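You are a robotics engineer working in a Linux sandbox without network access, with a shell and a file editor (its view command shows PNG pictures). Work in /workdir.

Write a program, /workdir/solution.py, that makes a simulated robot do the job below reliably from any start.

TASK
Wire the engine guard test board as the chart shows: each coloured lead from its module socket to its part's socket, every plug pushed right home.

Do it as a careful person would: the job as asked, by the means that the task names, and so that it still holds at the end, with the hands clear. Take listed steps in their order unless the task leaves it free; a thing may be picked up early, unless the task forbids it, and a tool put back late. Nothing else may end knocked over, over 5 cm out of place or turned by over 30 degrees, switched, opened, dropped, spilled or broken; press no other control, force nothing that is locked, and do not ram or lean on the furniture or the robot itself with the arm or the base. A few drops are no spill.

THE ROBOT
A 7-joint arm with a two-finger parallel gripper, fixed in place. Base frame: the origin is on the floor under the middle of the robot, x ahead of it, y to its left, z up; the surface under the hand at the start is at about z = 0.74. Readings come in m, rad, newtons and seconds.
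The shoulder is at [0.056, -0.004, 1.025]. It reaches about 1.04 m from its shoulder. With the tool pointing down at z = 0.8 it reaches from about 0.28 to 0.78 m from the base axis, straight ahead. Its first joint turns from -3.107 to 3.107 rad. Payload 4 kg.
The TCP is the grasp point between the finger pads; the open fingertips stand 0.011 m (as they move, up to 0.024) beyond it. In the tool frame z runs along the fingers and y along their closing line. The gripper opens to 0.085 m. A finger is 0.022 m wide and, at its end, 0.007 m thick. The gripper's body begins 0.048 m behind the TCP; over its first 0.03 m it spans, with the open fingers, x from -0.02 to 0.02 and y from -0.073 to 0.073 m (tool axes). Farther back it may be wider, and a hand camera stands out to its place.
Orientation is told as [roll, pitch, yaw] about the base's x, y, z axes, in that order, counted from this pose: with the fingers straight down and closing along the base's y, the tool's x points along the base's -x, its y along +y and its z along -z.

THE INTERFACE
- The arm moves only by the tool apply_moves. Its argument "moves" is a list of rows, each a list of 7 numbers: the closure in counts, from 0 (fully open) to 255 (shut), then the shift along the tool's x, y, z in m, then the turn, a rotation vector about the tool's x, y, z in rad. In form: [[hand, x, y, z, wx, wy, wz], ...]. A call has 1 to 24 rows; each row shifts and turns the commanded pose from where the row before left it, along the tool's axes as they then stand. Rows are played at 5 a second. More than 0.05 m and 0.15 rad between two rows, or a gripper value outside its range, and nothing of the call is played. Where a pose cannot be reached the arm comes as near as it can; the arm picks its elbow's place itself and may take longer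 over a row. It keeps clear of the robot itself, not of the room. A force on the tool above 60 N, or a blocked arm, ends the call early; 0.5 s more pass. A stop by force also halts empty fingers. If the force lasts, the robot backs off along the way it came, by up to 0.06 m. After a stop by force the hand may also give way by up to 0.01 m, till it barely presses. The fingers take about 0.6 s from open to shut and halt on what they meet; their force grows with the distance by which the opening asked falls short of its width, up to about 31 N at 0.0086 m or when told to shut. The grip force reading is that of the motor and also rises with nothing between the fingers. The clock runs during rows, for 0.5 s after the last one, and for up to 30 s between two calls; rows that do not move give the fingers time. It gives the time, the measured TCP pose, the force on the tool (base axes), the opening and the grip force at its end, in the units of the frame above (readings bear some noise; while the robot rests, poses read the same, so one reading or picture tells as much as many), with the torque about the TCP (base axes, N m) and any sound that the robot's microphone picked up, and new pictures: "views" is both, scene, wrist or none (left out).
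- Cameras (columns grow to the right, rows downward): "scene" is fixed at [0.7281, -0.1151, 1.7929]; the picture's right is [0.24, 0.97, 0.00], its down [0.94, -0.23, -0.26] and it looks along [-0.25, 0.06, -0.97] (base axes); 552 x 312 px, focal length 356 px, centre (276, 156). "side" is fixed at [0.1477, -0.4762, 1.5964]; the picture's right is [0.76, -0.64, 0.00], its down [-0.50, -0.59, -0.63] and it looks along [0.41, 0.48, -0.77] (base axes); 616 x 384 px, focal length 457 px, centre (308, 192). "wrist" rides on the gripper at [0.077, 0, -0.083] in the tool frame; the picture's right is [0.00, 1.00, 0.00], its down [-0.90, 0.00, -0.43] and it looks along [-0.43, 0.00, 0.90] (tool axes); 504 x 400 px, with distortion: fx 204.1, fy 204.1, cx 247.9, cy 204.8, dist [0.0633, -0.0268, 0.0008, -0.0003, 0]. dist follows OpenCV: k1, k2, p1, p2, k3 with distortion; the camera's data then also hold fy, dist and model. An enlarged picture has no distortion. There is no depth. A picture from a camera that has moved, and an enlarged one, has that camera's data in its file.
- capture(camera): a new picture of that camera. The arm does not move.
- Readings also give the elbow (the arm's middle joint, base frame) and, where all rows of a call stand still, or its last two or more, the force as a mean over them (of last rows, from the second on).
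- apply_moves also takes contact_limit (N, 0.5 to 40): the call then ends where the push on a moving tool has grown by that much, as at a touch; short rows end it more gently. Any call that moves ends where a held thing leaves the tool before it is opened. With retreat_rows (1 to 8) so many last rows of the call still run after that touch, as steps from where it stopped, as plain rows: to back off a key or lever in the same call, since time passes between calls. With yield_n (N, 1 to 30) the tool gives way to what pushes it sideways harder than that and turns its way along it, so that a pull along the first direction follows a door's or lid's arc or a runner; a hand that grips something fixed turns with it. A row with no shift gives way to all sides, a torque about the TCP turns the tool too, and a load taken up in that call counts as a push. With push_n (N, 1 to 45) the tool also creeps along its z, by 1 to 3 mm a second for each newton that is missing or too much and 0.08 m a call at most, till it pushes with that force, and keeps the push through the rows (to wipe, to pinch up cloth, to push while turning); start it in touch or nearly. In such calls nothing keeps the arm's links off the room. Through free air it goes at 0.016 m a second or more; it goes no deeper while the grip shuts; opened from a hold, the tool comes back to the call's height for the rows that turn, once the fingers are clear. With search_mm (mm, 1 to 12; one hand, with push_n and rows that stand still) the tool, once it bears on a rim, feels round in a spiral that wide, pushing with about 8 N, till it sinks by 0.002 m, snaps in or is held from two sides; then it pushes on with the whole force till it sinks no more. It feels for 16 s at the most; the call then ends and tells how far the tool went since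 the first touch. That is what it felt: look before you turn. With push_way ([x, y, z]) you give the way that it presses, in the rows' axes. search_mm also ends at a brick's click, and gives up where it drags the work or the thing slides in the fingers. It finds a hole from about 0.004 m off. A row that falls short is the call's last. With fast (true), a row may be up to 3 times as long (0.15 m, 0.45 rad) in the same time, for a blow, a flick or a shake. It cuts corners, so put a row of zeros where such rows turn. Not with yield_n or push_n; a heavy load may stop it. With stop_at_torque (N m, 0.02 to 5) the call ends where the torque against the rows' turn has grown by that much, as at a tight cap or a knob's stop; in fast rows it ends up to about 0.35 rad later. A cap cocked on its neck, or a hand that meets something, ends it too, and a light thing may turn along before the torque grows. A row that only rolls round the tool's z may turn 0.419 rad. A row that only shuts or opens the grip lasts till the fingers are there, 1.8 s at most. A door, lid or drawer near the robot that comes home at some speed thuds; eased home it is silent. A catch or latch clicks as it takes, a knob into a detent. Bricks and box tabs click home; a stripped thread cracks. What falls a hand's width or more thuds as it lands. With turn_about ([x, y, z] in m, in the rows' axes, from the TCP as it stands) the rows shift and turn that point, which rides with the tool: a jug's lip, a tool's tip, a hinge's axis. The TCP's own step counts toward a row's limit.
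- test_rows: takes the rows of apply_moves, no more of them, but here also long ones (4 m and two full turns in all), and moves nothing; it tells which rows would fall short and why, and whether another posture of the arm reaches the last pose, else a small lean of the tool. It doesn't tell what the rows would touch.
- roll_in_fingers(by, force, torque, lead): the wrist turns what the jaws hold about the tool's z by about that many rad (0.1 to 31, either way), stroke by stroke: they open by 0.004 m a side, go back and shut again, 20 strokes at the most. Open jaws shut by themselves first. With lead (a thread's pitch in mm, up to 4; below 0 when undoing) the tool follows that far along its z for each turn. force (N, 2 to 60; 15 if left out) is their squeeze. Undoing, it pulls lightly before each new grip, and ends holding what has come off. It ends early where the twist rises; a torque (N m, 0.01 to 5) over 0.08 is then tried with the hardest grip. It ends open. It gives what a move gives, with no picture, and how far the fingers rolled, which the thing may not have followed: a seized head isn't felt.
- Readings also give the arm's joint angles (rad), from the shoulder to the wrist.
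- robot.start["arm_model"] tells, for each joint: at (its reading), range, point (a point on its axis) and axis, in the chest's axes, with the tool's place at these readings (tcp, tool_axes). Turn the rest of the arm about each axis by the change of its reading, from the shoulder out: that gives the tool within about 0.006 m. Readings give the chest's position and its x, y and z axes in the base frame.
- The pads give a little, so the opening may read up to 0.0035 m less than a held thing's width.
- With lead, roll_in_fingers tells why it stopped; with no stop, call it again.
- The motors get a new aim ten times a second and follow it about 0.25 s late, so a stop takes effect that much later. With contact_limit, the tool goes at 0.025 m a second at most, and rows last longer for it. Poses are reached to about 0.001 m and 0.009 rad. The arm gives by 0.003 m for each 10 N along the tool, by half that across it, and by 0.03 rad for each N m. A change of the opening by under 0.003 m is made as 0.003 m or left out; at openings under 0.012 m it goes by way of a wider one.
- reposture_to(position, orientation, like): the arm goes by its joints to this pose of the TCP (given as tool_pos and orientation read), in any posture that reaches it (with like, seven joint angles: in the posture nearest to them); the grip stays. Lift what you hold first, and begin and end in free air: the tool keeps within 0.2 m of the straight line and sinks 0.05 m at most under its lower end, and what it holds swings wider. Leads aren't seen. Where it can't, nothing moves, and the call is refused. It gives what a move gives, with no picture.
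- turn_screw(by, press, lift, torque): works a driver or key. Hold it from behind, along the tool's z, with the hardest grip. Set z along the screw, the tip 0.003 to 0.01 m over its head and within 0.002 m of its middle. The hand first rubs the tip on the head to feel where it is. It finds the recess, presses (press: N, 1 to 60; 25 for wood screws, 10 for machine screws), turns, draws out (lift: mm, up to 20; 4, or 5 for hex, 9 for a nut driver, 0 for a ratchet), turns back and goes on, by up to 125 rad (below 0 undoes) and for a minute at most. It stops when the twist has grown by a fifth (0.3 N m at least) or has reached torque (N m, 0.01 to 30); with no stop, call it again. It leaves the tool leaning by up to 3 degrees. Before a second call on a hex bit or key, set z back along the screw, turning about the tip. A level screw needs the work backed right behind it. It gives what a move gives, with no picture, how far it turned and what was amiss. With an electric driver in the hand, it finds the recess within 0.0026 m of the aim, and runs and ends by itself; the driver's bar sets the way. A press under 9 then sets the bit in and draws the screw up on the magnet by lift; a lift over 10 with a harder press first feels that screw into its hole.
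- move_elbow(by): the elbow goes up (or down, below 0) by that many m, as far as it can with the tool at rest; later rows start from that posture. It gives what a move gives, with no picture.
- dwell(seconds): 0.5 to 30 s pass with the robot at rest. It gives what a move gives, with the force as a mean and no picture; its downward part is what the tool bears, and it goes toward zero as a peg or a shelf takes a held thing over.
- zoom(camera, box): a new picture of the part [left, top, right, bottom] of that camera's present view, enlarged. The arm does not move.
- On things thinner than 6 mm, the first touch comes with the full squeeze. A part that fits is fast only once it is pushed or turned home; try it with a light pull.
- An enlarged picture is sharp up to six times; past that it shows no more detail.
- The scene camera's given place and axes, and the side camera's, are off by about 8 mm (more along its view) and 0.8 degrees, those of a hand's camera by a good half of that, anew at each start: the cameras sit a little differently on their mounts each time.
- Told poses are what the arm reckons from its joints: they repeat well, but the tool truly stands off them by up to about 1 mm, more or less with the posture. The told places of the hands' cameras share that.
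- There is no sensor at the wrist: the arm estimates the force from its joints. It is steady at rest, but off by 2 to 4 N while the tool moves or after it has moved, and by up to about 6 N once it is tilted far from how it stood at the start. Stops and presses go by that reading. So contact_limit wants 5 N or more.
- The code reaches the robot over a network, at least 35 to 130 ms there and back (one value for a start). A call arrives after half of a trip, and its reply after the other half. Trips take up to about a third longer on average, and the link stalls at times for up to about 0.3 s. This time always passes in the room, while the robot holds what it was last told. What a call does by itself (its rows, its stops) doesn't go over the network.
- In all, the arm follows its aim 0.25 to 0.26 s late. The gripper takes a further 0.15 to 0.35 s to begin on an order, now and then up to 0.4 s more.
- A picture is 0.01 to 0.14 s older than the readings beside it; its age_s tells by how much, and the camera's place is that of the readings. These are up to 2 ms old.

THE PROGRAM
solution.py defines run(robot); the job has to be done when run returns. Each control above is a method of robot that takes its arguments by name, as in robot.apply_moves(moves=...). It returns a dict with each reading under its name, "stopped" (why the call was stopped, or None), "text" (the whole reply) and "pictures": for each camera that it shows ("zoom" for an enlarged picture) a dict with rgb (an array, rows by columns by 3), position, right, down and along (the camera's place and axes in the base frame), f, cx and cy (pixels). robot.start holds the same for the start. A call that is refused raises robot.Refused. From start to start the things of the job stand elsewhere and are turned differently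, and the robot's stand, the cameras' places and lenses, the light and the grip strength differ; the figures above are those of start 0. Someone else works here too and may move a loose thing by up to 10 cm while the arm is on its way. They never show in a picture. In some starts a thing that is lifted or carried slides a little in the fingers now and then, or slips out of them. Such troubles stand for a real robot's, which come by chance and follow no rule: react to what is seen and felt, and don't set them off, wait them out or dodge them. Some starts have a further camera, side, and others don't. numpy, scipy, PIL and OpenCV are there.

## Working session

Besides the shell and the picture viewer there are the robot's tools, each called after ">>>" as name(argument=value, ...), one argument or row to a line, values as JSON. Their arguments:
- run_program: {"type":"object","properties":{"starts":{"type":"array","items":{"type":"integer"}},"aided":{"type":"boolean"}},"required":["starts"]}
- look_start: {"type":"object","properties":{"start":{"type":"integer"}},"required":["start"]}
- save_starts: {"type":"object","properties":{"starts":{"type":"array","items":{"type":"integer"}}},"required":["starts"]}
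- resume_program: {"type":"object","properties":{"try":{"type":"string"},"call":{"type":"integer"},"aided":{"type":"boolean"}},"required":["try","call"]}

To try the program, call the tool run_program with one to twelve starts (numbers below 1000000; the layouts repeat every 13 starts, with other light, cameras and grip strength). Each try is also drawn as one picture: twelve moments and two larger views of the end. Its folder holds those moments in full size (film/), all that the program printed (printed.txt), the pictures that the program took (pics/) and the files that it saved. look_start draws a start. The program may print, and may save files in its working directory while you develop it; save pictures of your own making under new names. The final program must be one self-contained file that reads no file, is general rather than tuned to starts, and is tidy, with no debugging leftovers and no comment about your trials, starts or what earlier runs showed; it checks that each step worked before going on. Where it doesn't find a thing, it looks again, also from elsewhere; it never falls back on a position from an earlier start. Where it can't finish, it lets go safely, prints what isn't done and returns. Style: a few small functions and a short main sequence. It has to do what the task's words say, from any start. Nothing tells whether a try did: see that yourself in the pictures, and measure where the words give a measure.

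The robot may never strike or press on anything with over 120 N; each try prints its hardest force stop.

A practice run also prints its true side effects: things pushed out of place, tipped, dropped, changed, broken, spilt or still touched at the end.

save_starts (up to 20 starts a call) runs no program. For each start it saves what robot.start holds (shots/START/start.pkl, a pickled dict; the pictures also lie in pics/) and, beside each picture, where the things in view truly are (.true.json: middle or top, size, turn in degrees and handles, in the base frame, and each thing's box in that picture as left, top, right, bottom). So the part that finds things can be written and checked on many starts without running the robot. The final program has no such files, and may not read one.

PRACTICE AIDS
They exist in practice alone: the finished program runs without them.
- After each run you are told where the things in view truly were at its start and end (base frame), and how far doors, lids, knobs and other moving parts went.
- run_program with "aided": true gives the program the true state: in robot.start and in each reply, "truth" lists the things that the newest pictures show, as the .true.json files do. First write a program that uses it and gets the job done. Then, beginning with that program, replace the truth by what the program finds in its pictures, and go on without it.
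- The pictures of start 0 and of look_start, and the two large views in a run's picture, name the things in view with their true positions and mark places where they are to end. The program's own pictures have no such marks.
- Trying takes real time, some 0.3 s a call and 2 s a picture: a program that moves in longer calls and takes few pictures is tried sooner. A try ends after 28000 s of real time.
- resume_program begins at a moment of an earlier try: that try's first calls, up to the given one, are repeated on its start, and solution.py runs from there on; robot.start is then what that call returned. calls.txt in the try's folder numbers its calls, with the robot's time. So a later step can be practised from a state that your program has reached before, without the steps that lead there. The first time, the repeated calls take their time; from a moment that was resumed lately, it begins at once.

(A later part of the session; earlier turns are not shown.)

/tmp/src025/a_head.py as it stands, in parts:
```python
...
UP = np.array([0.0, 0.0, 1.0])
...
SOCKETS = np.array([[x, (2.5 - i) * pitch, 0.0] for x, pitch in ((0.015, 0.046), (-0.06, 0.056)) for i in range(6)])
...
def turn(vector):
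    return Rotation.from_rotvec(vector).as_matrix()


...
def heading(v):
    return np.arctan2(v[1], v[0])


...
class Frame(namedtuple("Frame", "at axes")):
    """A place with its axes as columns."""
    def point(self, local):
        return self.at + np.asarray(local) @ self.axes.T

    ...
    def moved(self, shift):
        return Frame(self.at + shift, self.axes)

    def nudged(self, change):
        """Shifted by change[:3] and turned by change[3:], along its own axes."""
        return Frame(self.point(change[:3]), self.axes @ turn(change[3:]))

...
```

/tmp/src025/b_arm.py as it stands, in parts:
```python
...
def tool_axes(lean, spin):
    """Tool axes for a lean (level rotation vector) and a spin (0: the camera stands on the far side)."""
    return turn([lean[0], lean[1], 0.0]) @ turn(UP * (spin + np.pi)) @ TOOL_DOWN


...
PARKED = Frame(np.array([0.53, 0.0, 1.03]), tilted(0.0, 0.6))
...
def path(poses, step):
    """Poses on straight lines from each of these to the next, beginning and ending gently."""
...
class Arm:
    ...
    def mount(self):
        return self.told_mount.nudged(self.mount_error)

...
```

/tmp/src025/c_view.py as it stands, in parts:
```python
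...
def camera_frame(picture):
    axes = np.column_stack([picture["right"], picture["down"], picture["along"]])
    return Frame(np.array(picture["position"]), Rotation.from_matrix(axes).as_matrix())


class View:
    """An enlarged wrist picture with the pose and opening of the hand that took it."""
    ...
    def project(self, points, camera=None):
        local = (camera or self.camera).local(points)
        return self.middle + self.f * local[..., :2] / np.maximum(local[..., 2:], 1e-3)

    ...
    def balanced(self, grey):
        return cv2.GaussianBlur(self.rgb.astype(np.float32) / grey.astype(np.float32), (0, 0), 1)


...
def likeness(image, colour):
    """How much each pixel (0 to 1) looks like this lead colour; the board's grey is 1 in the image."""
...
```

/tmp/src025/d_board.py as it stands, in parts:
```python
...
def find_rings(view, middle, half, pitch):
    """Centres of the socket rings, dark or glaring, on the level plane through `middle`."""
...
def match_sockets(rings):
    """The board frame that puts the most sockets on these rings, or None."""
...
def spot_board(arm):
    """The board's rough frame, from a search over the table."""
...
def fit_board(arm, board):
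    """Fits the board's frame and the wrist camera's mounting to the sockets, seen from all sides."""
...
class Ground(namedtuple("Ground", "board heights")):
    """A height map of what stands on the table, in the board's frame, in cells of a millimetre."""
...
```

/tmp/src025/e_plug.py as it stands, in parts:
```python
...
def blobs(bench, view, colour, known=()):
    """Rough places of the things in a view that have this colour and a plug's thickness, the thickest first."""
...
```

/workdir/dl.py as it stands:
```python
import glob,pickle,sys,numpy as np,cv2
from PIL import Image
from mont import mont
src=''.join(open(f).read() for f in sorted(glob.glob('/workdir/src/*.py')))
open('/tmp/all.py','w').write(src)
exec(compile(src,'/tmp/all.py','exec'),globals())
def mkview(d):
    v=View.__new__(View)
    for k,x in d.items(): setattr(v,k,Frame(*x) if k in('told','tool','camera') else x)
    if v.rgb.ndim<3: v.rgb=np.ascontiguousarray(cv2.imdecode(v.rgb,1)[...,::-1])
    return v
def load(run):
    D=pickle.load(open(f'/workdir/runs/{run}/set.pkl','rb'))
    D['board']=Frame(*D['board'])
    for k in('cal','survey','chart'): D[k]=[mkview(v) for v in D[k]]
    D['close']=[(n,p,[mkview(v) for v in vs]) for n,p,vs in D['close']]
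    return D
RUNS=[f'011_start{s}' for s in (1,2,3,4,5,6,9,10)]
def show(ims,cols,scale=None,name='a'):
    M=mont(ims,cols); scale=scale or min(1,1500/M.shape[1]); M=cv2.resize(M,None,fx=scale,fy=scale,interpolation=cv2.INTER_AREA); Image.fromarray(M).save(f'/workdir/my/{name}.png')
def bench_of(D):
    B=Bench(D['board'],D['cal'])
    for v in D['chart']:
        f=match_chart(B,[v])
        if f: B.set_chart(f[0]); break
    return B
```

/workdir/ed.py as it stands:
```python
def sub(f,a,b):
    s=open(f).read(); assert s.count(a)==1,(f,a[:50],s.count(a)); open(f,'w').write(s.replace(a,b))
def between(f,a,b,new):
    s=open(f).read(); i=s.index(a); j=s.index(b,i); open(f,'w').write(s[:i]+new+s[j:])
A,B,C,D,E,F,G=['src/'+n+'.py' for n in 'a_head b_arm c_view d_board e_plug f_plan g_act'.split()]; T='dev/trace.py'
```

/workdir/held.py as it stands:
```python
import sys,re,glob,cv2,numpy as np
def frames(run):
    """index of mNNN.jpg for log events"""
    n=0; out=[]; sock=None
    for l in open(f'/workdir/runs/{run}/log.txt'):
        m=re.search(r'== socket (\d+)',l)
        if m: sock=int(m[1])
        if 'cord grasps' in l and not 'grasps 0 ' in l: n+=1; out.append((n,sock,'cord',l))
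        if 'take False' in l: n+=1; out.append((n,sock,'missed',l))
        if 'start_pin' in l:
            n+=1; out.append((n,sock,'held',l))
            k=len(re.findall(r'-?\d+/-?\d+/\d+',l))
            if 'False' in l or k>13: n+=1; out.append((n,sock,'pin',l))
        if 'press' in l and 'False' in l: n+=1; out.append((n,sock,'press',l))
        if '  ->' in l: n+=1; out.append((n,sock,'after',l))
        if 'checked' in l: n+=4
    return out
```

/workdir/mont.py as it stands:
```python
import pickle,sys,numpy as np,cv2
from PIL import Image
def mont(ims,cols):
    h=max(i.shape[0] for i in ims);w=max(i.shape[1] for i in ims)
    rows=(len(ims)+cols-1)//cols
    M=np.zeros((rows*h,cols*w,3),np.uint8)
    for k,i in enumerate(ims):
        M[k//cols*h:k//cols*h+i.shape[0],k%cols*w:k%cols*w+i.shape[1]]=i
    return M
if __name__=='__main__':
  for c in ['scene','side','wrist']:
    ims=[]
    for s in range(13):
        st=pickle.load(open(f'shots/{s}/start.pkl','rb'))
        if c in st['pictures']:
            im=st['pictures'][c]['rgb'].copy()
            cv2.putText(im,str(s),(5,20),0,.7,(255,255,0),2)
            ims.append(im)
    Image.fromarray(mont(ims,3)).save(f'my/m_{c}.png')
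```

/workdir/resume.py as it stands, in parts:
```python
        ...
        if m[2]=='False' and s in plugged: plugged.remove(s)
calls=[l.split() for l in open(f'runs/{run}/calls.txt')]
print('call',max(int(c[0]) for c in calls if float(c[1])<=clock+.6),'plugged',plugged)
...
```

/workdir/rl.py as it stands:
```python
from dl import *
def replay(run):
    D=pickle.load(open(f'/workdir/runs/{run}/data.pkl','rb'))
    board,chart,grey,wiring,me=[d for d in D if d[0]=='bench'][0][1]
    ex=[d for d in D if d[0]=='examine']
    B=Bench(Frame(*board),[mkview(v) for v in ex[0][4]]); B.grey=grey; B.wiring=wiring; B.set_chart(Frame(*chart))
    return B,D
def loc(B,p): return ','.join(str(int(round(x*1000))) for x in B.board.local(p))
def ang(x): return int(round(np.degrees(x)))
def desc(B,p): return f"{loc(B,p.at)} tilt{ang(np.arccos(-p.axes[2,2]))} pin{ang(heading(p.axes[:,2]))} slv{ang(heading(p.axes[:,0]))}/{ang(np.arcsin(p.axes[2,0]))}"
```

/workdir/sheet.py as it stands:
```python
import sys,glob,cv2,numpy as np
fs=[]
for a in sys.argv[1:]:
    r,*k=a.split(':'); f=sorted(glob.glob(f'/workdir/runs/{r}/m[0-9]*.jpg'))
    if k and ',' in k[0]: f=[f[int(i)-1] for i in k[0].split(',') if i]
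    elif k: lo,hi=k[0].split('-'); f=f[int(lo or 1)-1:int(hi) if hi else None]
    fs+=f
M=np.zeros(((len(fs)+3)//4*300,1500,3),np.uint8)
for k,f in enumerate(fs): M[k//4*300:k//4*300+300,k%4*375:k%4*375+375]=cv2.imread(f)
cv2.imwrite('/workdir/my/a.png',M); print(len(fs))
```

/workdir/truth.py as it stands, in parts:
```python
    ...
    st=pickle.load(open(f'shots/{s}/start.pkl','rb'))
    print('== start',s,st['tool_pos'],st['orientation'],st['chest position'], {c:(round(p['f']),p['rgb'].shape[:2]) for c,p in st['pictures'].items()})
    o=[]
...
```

View /workdir/my/a.png

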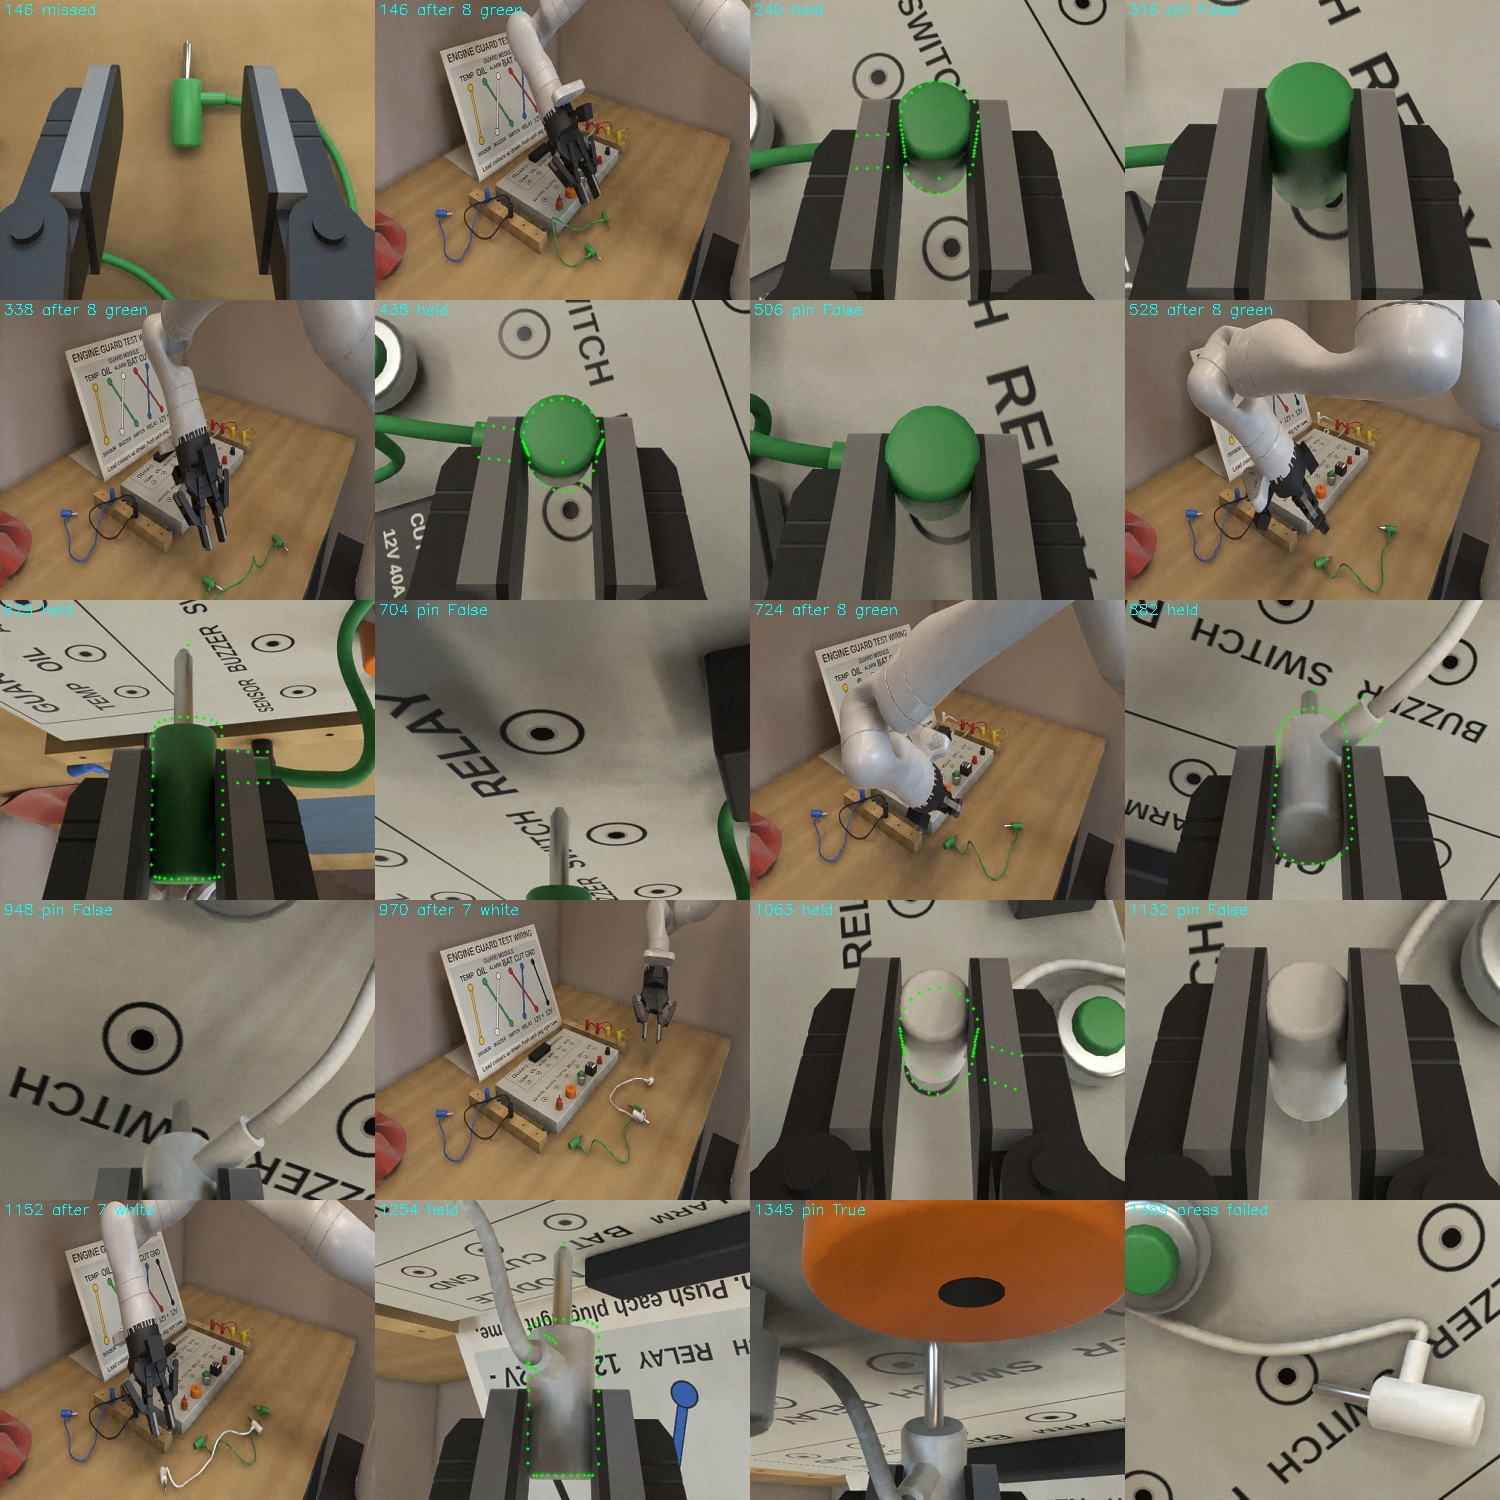

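```bash
cd /workdir; cat > t_spot.py <<'E'
from dl import *
import json,os
def zooms(run,n):
    fs=sorted(glob.glob(f'/workdir/runs/{run}/pics/*_zoom.png'),key=lambda f:int(os.path.basename(f).split('_')[0]))[:n]
    return [dict(json.load(open(f[:-3]+'json')),rgb=np.array(Image.open(f).convert('RGB'))) for f in fs]
class Fake:
    def __init__(s,run): s.p=zooms(run,14); s.mount_error=np.zeros(6); s.aim=PARKED; s.mount=PARKED
    def go(s,*a,**k): pass
    def viewing_poses(s,*a): return iter([])
    def zoom(s,*a): return View(s.p.pop(0),s.mount_error,PARKED,.085)
if __name__=='__main__':
  for d in sorted(glob.glob(f'runs/{sys.argv[1]}*')):
    a=Fake(os.path.basename(d)); b=spot_board(a); f,v=fit_board(a,b)
    print(d,b.at.round(4),round(np.degrees(heading(b.axes[:,0])),1),f and f.at.round(4),a.mount_error.round(4))
E
export OMP_NUM_THREADS=1; python t_spot.py 025
```

```text
runs/025_start35 [ 0.6118 -0.0603  0.77  ] -0.3 [ 0.6089 -0.0598  0.77  ] [ 0.0002  0.002  -0.0036 -0.0065 -0.0017 -0.0057]
runs/025_start36 [ 0.706  -0.1049  0.77  ] 0.1 [ 0.7103 -0.1099  0.7705] [ 0.0049  0.0003 -0.0084  0.0005 -0.0028  0.0008]
runs/025_start37 [ 0.607  -0.1097  0.77  ] 1.3 [ 0.61   -0.1058  0.7702] [-0.0002 -0.0066  0.014   0.001   0.0104 -0.0048]
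runs/025_start38 [ 0.6065 -0.108   0.77  ] 0.2 [ 0.6097 -0.11    0.7703] [ 0.0006 -0.0014 -0.0041  0.0021  0.0033  0.0044]
runs/025_start39 [ 0.6051 -0.0591  0.77  ] -0.2 [ 0.6103 -0.0599  0.7701] [ 0.001  -0.0034  0.0023  0.0039  0.0031 -0.0031]
runs/025_start40 [0.6075 0.0409 0.77  ] 0.1 [0.6096 0.04   0.7701] [ 0.0003 -0.0036  0.0029 -0.0045  0.0004  0.0022]
runs/025_start41 [ 0.658  -0.0116  0.77  ] 0.0 [ 0.6595 -0.0099  0.7703] [-0.0003  0.0001 -0.0086 -0.0052 -0.0007 -0.0008]
runs/025_start42 [ 0.616  -0.0579  0.77  ] 0.3 [ 0.61   -0.06    0.7704] [ 0.0048  0.0041 -0.0011 -0.0062 -0.0089  0.0038]
runs/025_start43 [ 0.611  -0.0196  0.77  ] 1.6 [ 0.6095 -0.0156  0.77  ] [-0.0034 -0.0056  0.0144 -0.0088 -0.0026 -0.0003]
runs/025_start44 [ 0.7095 -0.0614  0.77  ] -0.4 [ 0.7107 -0.0596  0.7706] [-0.0011 -0.0019  0.0044  0.0054  0.0031 -0.0072]
runs/025_start45 [ 0.612  -0.1144  0.77  ] 0.1 [ 0.61   -0.1097  0.7703] [ 0.      0.0031  0.0015  0.0028 -0.0114  0.    ]
runs/025_start46 [ 0.6086 -0.0607  0.77  ] -0.1 [ 0.6103 -0.0597  0.7703] [-0.001  -0.0008 -0.0105 -0.0048  0.0025 -0.0027]
```

```bash
cd /workdir; python - <<'E'
from ed import *
between(D,"def match_sockets(","def spot_board(",'''def match_sockets(rings):
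    """The board frame that puts the most sockets on these rings, or None. They may be a little out of scale."""
    best, most = None, 8.5
    for (a, b), (p, q) in itertools.product(itertools.combinations(rings, 2), itertools.permutations(SOCKETS, 2)):
        scale = np.linalg.norm(b - a) / np.linalg.norm(q - p)
        if np.linalg.norm(q - p) > 0.12 and abs(scale - 1) < 0.12:
            axes = turn(UP * (heading(b - a) - heading(q - p)))
            board = Frame((a + b - scale * axes @ (p + q)) / 2, axes)
            gaps = np.linalg.norm(board.point(scale * SOCKETS)[:, None] - rings, axis=2).min(1)
            score = np.sum(np.clip(1.5 - gaps / 0.004, 0, 1))
            if score > most:
                best, most = board, score
    return best


''')
between(D,"def fit_board(","class Ground(",'''def fit_board(arm, board):
    """Fits the board's frame and the wrist camera's mounting to the sockets, seen from all sides.
    Gives the frame, or None where the sockets don't bear it out, and the views."""
    middle, views, rings = board.point(SOCKETS.mean(0)), [], []
    for lean, spin, aside in (((0, 0), 0, 0.13), ((0, 0), 0, -0.13), ((0, -0.2), 1.5, -0.06), ((0.45, -0.2), 1.5, 0),
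                              ((0, -0.6), 2.3, 0), ((0, -0.45), 0, 0), ((0, -0.2), -1.5, 0.06), ((-0.45, -0.2), -1.5, 0)):
        axes, aim = tool_axes(lean, spin), middle + aside * board.axes[:, 1]
        arm.go(Frame(aim - axes @ (arm.mount.at + [-0.05, 0.0, 0.24]), axes), rest=3)
        views.append(arm.zoom((aim + middle) / 2, 0.3))
        rings += [(views[-1], views[-1].project(ring)) for ring in find_rings(views[-1], middle, (0.17, 0.17), 0.0004)]

    def placed(x):
        return board.nudged(np.r_[x[:3], 0.0, 0.0, x[3]])

    def offsets(x):
        return np.array([view.project(placed(x).point(SOCKETS), view.told.nudged(x[4:])) - pixel for view, pixel in rings])

    def misfit(x, sockets):
        return offsets(x)[np.arange(len(rings)), sockets].ravel()

    if len(rings) < 30:
        return None, views
    fit = np.zeros(10)
    for loss in ("soft_l1", "soft_l1", "cauchy"):
        nearest = np.linalg.norm(offsets(fit), axis=2).argmin(1)
        fit = least_squares(misfit, fit, args=[nearest], loss=loss, x_scale=0.01).x
    agreeing = np.linalg.norm(offsets(fit), axis=2) < 2.5
    if agreeing.sum() < 30 or agreeing.any(0).sum() < 10:
        return None, views
    arm.mount_error = fit[4:]
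    for view in views:
        view.camera = view.told.nudged(arm.mount_error)
    return placed(fit), views


''')
E
sed -i 's|^    if agreeing.sum() < 30|    print(len(rings),agreeing.sum(),agreeing.sum(0))\n&|' src/d_board.py; export OMP_NUM_THREADS=1; time python t_spot.py 025; sed -i '/print(len(rings)/d' src/d_board.py
```

```text
73 73 [5 6 8 8 6 5 3 5 8 8 7 4]
runs/025_start35 [ 0.6112 -0.0609  0.77  ] -0.3 [ 0.6089 -0.0598  0.77  ] [ 0.0002  0.002  -0.0036 -0.0066 -0.0016 -0.0056]
75 75 [6 6 8 8 6 4 3 7 8 8 7 4]
runs/025_start36 [ 0.7054 -0.1047  0.77  ] 0.0 [ 0.7103 -0.1099  0.7705] [ 0.0049  0.0003 -0.0084  0.0005 -0.0029  0.0008]
63 63 [1 4 6 8 8 6 1 2 5 8 8 6]
runs/025_start37 [ 0.6078 -0.0574  0.77  ] -0.3 [ 0.61   -0.0597  0.7702] [ 0.001  -0.0078  0.0135 -0.0041  0.0066 -0.0061]
71 71 [4 6 8 8 6 4 3 6 8 8 6 4]
runs/025_start38 [ 0.606  -0.1075  0.77  ] 0.2 [ 0.6097 -0.11    0.7703] [ 0.0007 -0.0014 -0.0041  0.0023  0.0029  0.0043]
69 69 [4 6 8 8 6 4 2 6 8 8 6 3]
runs/025_start39 [ 0.6056 -0.0586  0.77  ] -0.2 [ 0.6103 -0.0599  0.7701] [ 0.001  -0.0034  0.0023  0.0039  0.0032 -0.0031]
68 68 [4 6 8 8 6 4 2 5 8 8 6 3]
runs/025_start40 [0.6082 0.0414 0.77  ] 0.1 [0.6096 0.04   0.7701] [ 0.0003 -0.0035  0.0029 -0.0044  0.0004  0.0023]
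74 74 [5 6 8 8 6 5 3 6 8 8 7 4]
runs/025_start41 [ 0.6574 -0.0114  0.77  ] -0.1 [ 0.6595 -0.0099  0.7703] [-0.0003  0.0002 -0.0086 -0.0049 -0.0008 -0.0009]
70 70 [5 6 8 8 6 5 2 5 8 8 6 3]
runs/025_start42 [ 0.6158 -0.058   0.77  ] 0.3 [ 0.61   -0.06    0.7704] [ 0.0048  0.0041 -0.0011 -0.0062 -0.0089  0.0038]
67 67 [2 5 6 8 8 6 2 3 5 8 8 6]
runs/025_start43 [0.6114 0.04   0.77  ] 0.1 [0.6094 0.0404 0.7699] [-0.0041 -0.0056  0.0145 -0.0088 -0.0009  0.0002]
68 68 [4 6 8 8 6 4 2 5 8 8 6 3]
runs/025_start44 [ 0.7104 -0.0615  0.77  ] -0.4 [ 0.7107 -0.0596  0.7706] [-0.0011 -0.0019  0.0044  0.0054  0.0031 -0.0072]
69 69 [4 6 8 8 6 5 2 5 8 8 6 3]
runs/025_start45 [ 0.6126 -0.1138  0.77  ] 0.1 [ 0.61   -0.1097  0.7703] [ 0.      0.0031  0.0015  0.0027 -0.0114  0.    ]
73 73 [5 6 8 8 6 5 3 5 8 8 7 4]
runs/025_start46 [ 0.6079 -0.0604  0.77  ] -0.1 [ 0.6103 -0.0597  0.7703] [-0.001  -0.0008 -0.0105 -0.0048  0.0025 -0.0027]
real	0m15.009s
user	0m12.303s
sys	0m1.080s
```

```bash
cd /workdir; grep -n "" runs/025_start42/log.txt | sed -n '/socket 4 blue/,$p' | grep -v "press [0-9]* True [0-9./-]* [0-9./-]*$" | head -90 | cut -c1-200; python - <<'E'
from held import frames
print([(n,s,k) for n,s,k,l in frames('025_start42')][14:45])
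E
```

```text
89:[1144] == socket 4 blue call 686
90:[1164]   examine blue -231,-17,-19 4 -235,-22,-23 tilt91 pin-133 slv103/88
91:[1175]   plan lay  cost-10 at -220,-6,-6 lean1 spin47 slant-90 open0.03 
92:[1192]   take True 0.0131 
93:[1192]    ! stopped in row 3: the force on the tool changed by as much as was asked; the commanded pose now lies on the row's line, as far along as the tool got [] F [5.0, 2.9, -3.3] w 0.0131
94:[1193]   carry False 0.0131 -232,-8,94
95:[1194]    ! stopped in row 3: the force on the tool changed by as much as was asked; the commanded pose now lies on the row's line, as far along as the tool got [] F [5.8, 2.5, -4.6] w 0.0131
96:[1196]   -> not yet
97:[1202]   laid at -237,-10,18 pin -131 slv 141
98:[1208] == socket 4 blue call 726
99:[1228]   examine blue -247,-20,-19 4 -257,-26,-24 tilt91 pin-147 slv-52/82
100:[1239]   plan insert  cost-0 at -234,-11,-6 lean46 spin-147 slant45 open0.03 sleeve-128
101:[1261]   take False 0.0304 [(784.6, 3, 0), (765.3, 5, 2), (776.2, 23, 3), (777.4, 3, 1), (782.8, 3, 1), (852.2, 2, 0)]
102:[1261]   -> not yet
103:[1276] == socket 4 blue call 763
104:[1295]   examine blue -256,-20,-19 4 -263,-26,-24 tilt90 pin-137 slv-46/71
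105:[1303]   plan lay  cost-11 at -245,-9,-6 lean0 spin43 slant-90 open0.03 
106:[1319]   take True 0.0131 
107:[1324]   carry True 0.0131 -294,-22,62
108:[1330]   laid at -294,-22,-3 pin -130 slv -40
109:[1330]   -> not yet
110:[1336] == socket 4 blue call 802
111:[1356]   examine blue -298,-43,-19 4 -300,-51,-24 tilt91 pin-106 slv-15/68
112:[1364]   plan insert  cost-4 at -290,-15,-8 lean57 spin-106 slant34 open0.03 sleeve163
113:[1384]   take True 0.0137 
114:[1399]   carry True 0.0137 2,-58,102
115:[1427]   start_pin True 25/-2/2 18/6/2 18/8/2 25/-2/3 18/5/1 18/8/1 26/-1/2 18/5/1 18/8/1 25/-2/1 14/-1/2 14/1/3 13/4/3 12/7/3 11/8/3 7/6/3 7/-1/2
116:[1442]    !  ['heard: snap'] F [-1.1, 3.4, 20.2] w 0.0
117:[1446]   press 4 True 19.9/-1/1 6.3/16/3 4.9/17/2 4.3/19/2 4.0/23/3 -0.1/23/4
118:[1446]   -> HOME
119:[1456] == socket 5 black call 874
120:[1480]   no plan
121:[1480]   -> not yet
122:[1484] == socket 11 black call 901
123:[1498]   examine black -60,-140,14 4 -60,-140,-1 tilt0 pin-47 slv-158/0 standing
124:[1543]   examine black -289,-255,-19 4 -283,-248,-25 tilt52 pin54 slv-51/-18
125:[1552]   plan insert  cost-14 at -59,-146,36 lean0 spin-77 slant0 open0.03 sleeve-157
126:[1572]    !  ['heard: pop'] F [-0.3, 0.0, -0.2] w 0.0131
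127:[1576]   take True 0.0131 
128:[1598]   carry True 0.0131 -59,-145,100
129:[1609]   start_pin True 25/0/2 14/0/1 12/2/1 11/5/1 8/4/0 6/5/1 5/7/3 5/0/2
130:[1624]    !  ['heard: snap'] F [-0.9, 2.1, 27.0] w 0.0
131:[1628]   press 11 True 19.9/1/1 2.9/13/1 1.6/13/1 1.6/17/2 1.6/21/1 1.5/25/2 -0.3/27/2
132:[1628]   -> HOME
133:[1628] == inspect
141:[1694] checked 7
142:[1702] == socket 5 black call 1024
143:[1726]   no plan
144:[1726]   -> not yet
145:[1729] == socket 11 black call 1051
146:[1744]   examine black -60,-140,14 4 -60,-140,0 tilt0 pin102 slv-159/0 standing
147:[1771]   plan insert  cost-15 at -61,-140,36 lean0 spin12 slant0 open0.03 sleeve-157
148:[1790]    !  ['heard: pop'] F [0.8, 0.7, -0.6] w 0.0131
149:[1794]   take True 0.0131 
150:[1814]   carry True 0.0131 -61,-140,102
151:[1825]   start_pin True 25/0/2 13/0/1 12/1/1 9/3/2 7/3/2 5/4/2 4/8/4 4/1/2
152:[1841]    ! stopped in row 3: the force on the tool passed its limit at 73 N (the readings are from after the stop); the commanded pose is now the measured one ['heard: snap'] F [-0.1, 0.2, 1.7] w
153:[1844]   press 11 False 18.9/1/2 3.2/12/2 1.3/12/1 1.3/16/2 1.3/21/2 1.3/24/3 1.3/29/4 2.0/30/0
154:[1844]   -> not yet
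155:[1844] == inspect
162:[1903] checked 6
163:[1908] == socket 11 black call 1157
164:[1923]   examine black -60,-140,14 4 -60,-140,2 tilt0 pin97 slv-157/0 standing
165:[1948]   plan insert  cost-16 at -60,-140,39 lean0 spin82 slant0 open0.03 sleeve-157
166:[1970]    !  ['heard: pop'] F [0.5, 1.1, 0.3] w 0.0137
167:[1974]   take True 0.0137 
168:[1996]   carry True 0.0137 -59,-140,102
169:[2008]   start_pin True 25/1/1 14/1/1 13/4/2 11/4/1 8/4/3 7/6/3 6/8/3 5/11/2 5/1/2
170:[2021]    !  ['heard: snap'] F [0.1, 2.5, 21.9] w 0.0
171:[2024]   press 11 False 19.7/0/1 4.0/13/2 2.0/16/3 2.0/18/3 1.2/22/3
172:[2024]   -> not yet
173:[2024] == inspect
180:[2082] checked 6
181:[2089] == socket 11 black call 1261
182:[2104]   examine black -60,-140,14 4 -60,-140,2 tilt0 pin64 slv-157/0 standing
183:[2129]   plan insert  cost-15 at -59,-140,39 lean0 spin49 slant0 open0.03 sleeve-157
184:[2149]    !  ['heard: pop'] F [1.3, 0.4, -0.7] w 0.0131
185:[2153]   take True 0.0131 
186:[2174]   carry True 0.0131 -59,-140,102
187:[2186]   start_pin True 26/1/1 13/0/1 13/3/2 10/4/2 8/4/1 7/5/1 5/8/3 4/10/1 4/0/1
188:[2202]    !  ['heard: snap'] F [0.6, -0.1, 30.6] w 0.0
189:[2206]   press 11 True 19.8/0/1 2.9/12/4 1.5/13/3 1.5/16/2 1.5/21/3 1.4/24/2 1.4/29/3 0.7/30/1
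190:[2206]   -> HOME
191:[2206] == inspect
199:[2273] checked 7
200:[2279] == socket 5 black call 1372
201:[2304]   no plan
202:[2304]   -> not yet
203:[2307] == socket 11 black call 1399
204:[2322]   examine black -60,-140,14 4 -60,-140,2 tilt0 pin89 slv-165/0 standing
[(15, 9, 'after'), (16, 9, 'held'), (17, 9, 'after'), (18, 4, 'after'), (19, 4, 'missed'), (20, 4, 'after'), (21, 4, 'after'), (22, 4, 'held'), (23, 4, 'pin'), (24, 4, 'after'), (25, 5, 'after'), (26, 11, 'held'), (27, 11, 'after'), (32, 5, 'after'), (33, 11, 'held'), (34, 11, 'press'), (35, 11, 'after'), (40, 11, 'held'), (41, 11, 'press'), (42, 11, 'after'), (47, 11, 'held'), (48, 11, 'after'), (53, 5, 'after'), (54, 11, 'held'), (55, 11, 'press'), (56, 11, 'after'), (61, 3, 'after'), (62, 3, 'after'), (63, 3, 'after'), (64, 3, 'after'), (65, 3, 'held')]
```

```bash
cd /workdir; sed -i "s/if 'checked' in l: n+=4/if 'checked 12' in l: n+=4/" held.py; python sheet.py 025_start42:22-37; grep -n "press 11" runs/025_start42/log.txt | head -3 | cut -c1-200
```

```text
16
68:[911]   press 11 True 19.9/0/1 1.7/10/2 -0.2/12/2 -0.2/16/3 -0.2/20/4 -0.2/25/6
131:[1628]   press 11 True 19.9/1/1 2.9/13/1 1.6/13/1 1.6/17/2 1.6/21/1 1.5/25/2 -0.3/27/2
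140:[1694]   press 11 True 19.7/0/0 0.3/7/3
```

View /workdir/my/a.png

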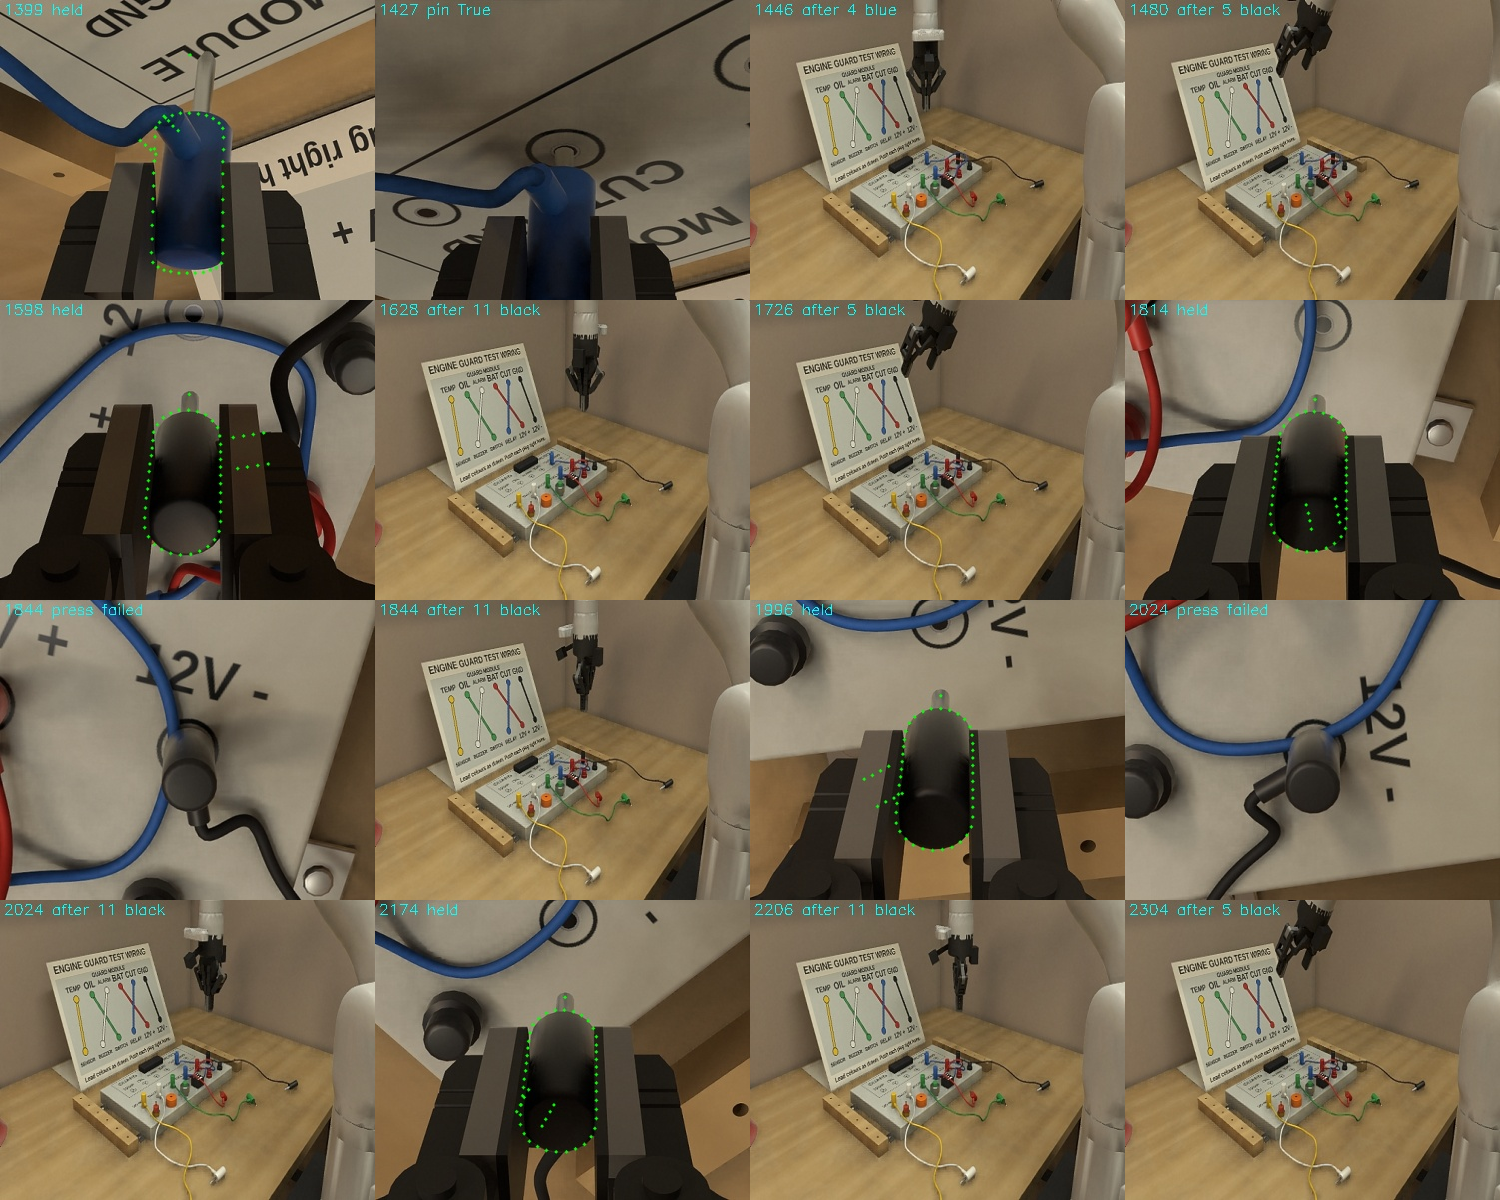

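```bash
cd /workdir; cat > t_miss.py <<'E'
from rl import *
from t_spot import *
import warnings; warnings.simplefilter('ignore')
def views_between(run,t0,t1):
    B,D=replay(run); me=[d for d in D if d[0]=='bench'][0][1][4]
    z=[float(l.split()[1]) for l in open(f'runs/{run}/calls.txt') if 'zoom' in l]
    fs=sorted(glob.glob(f'/workdir/runs/{run}/pics/*_zoom.png'),key=lambda f:int(os.path.basename(f).split('_')[0]))
    out=[]
    for t,f in zip(z,fs):
        j=json.load(open(f[:-3]+'json'))
        if t0<=t<=t1 and j['position'][2]<1.15:
            cam=camera_frame(j); out.append(View(dict(j,rgb=np.array(Image.open(f).convert('RGB'))),me,PARKED.moved(UP),.085))
    return B,out
if __name__=='__main__':
    B,vs=views_between(sys.argv[1],float(sys.argv[2]),float(sys.argv[3])); c=sys.argv[4]; ims=[]; print(B.grey,len(vs))
    for v in vs[:int(sys.argv[5])]:
        print(loc(B,v.camera.at),[loc(B,p) for p in blobs(B,v,c)])
        ims+=[v.rgb,np.dstack([likeness(v.balanced(B.grey),c)*255]*3).astype(np.uint8)]
    show(ims,2,1.4)
E
export OMP_NUM_THREADS=1; ls runs/025_start42/pics | wc -l; python t_miss.py 025_start42 1456 1480 black 1
```

```text
1610
[162.49512 152.      132.4375 ] 6
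-250,-219,309 ['-389,-101,-20']
```

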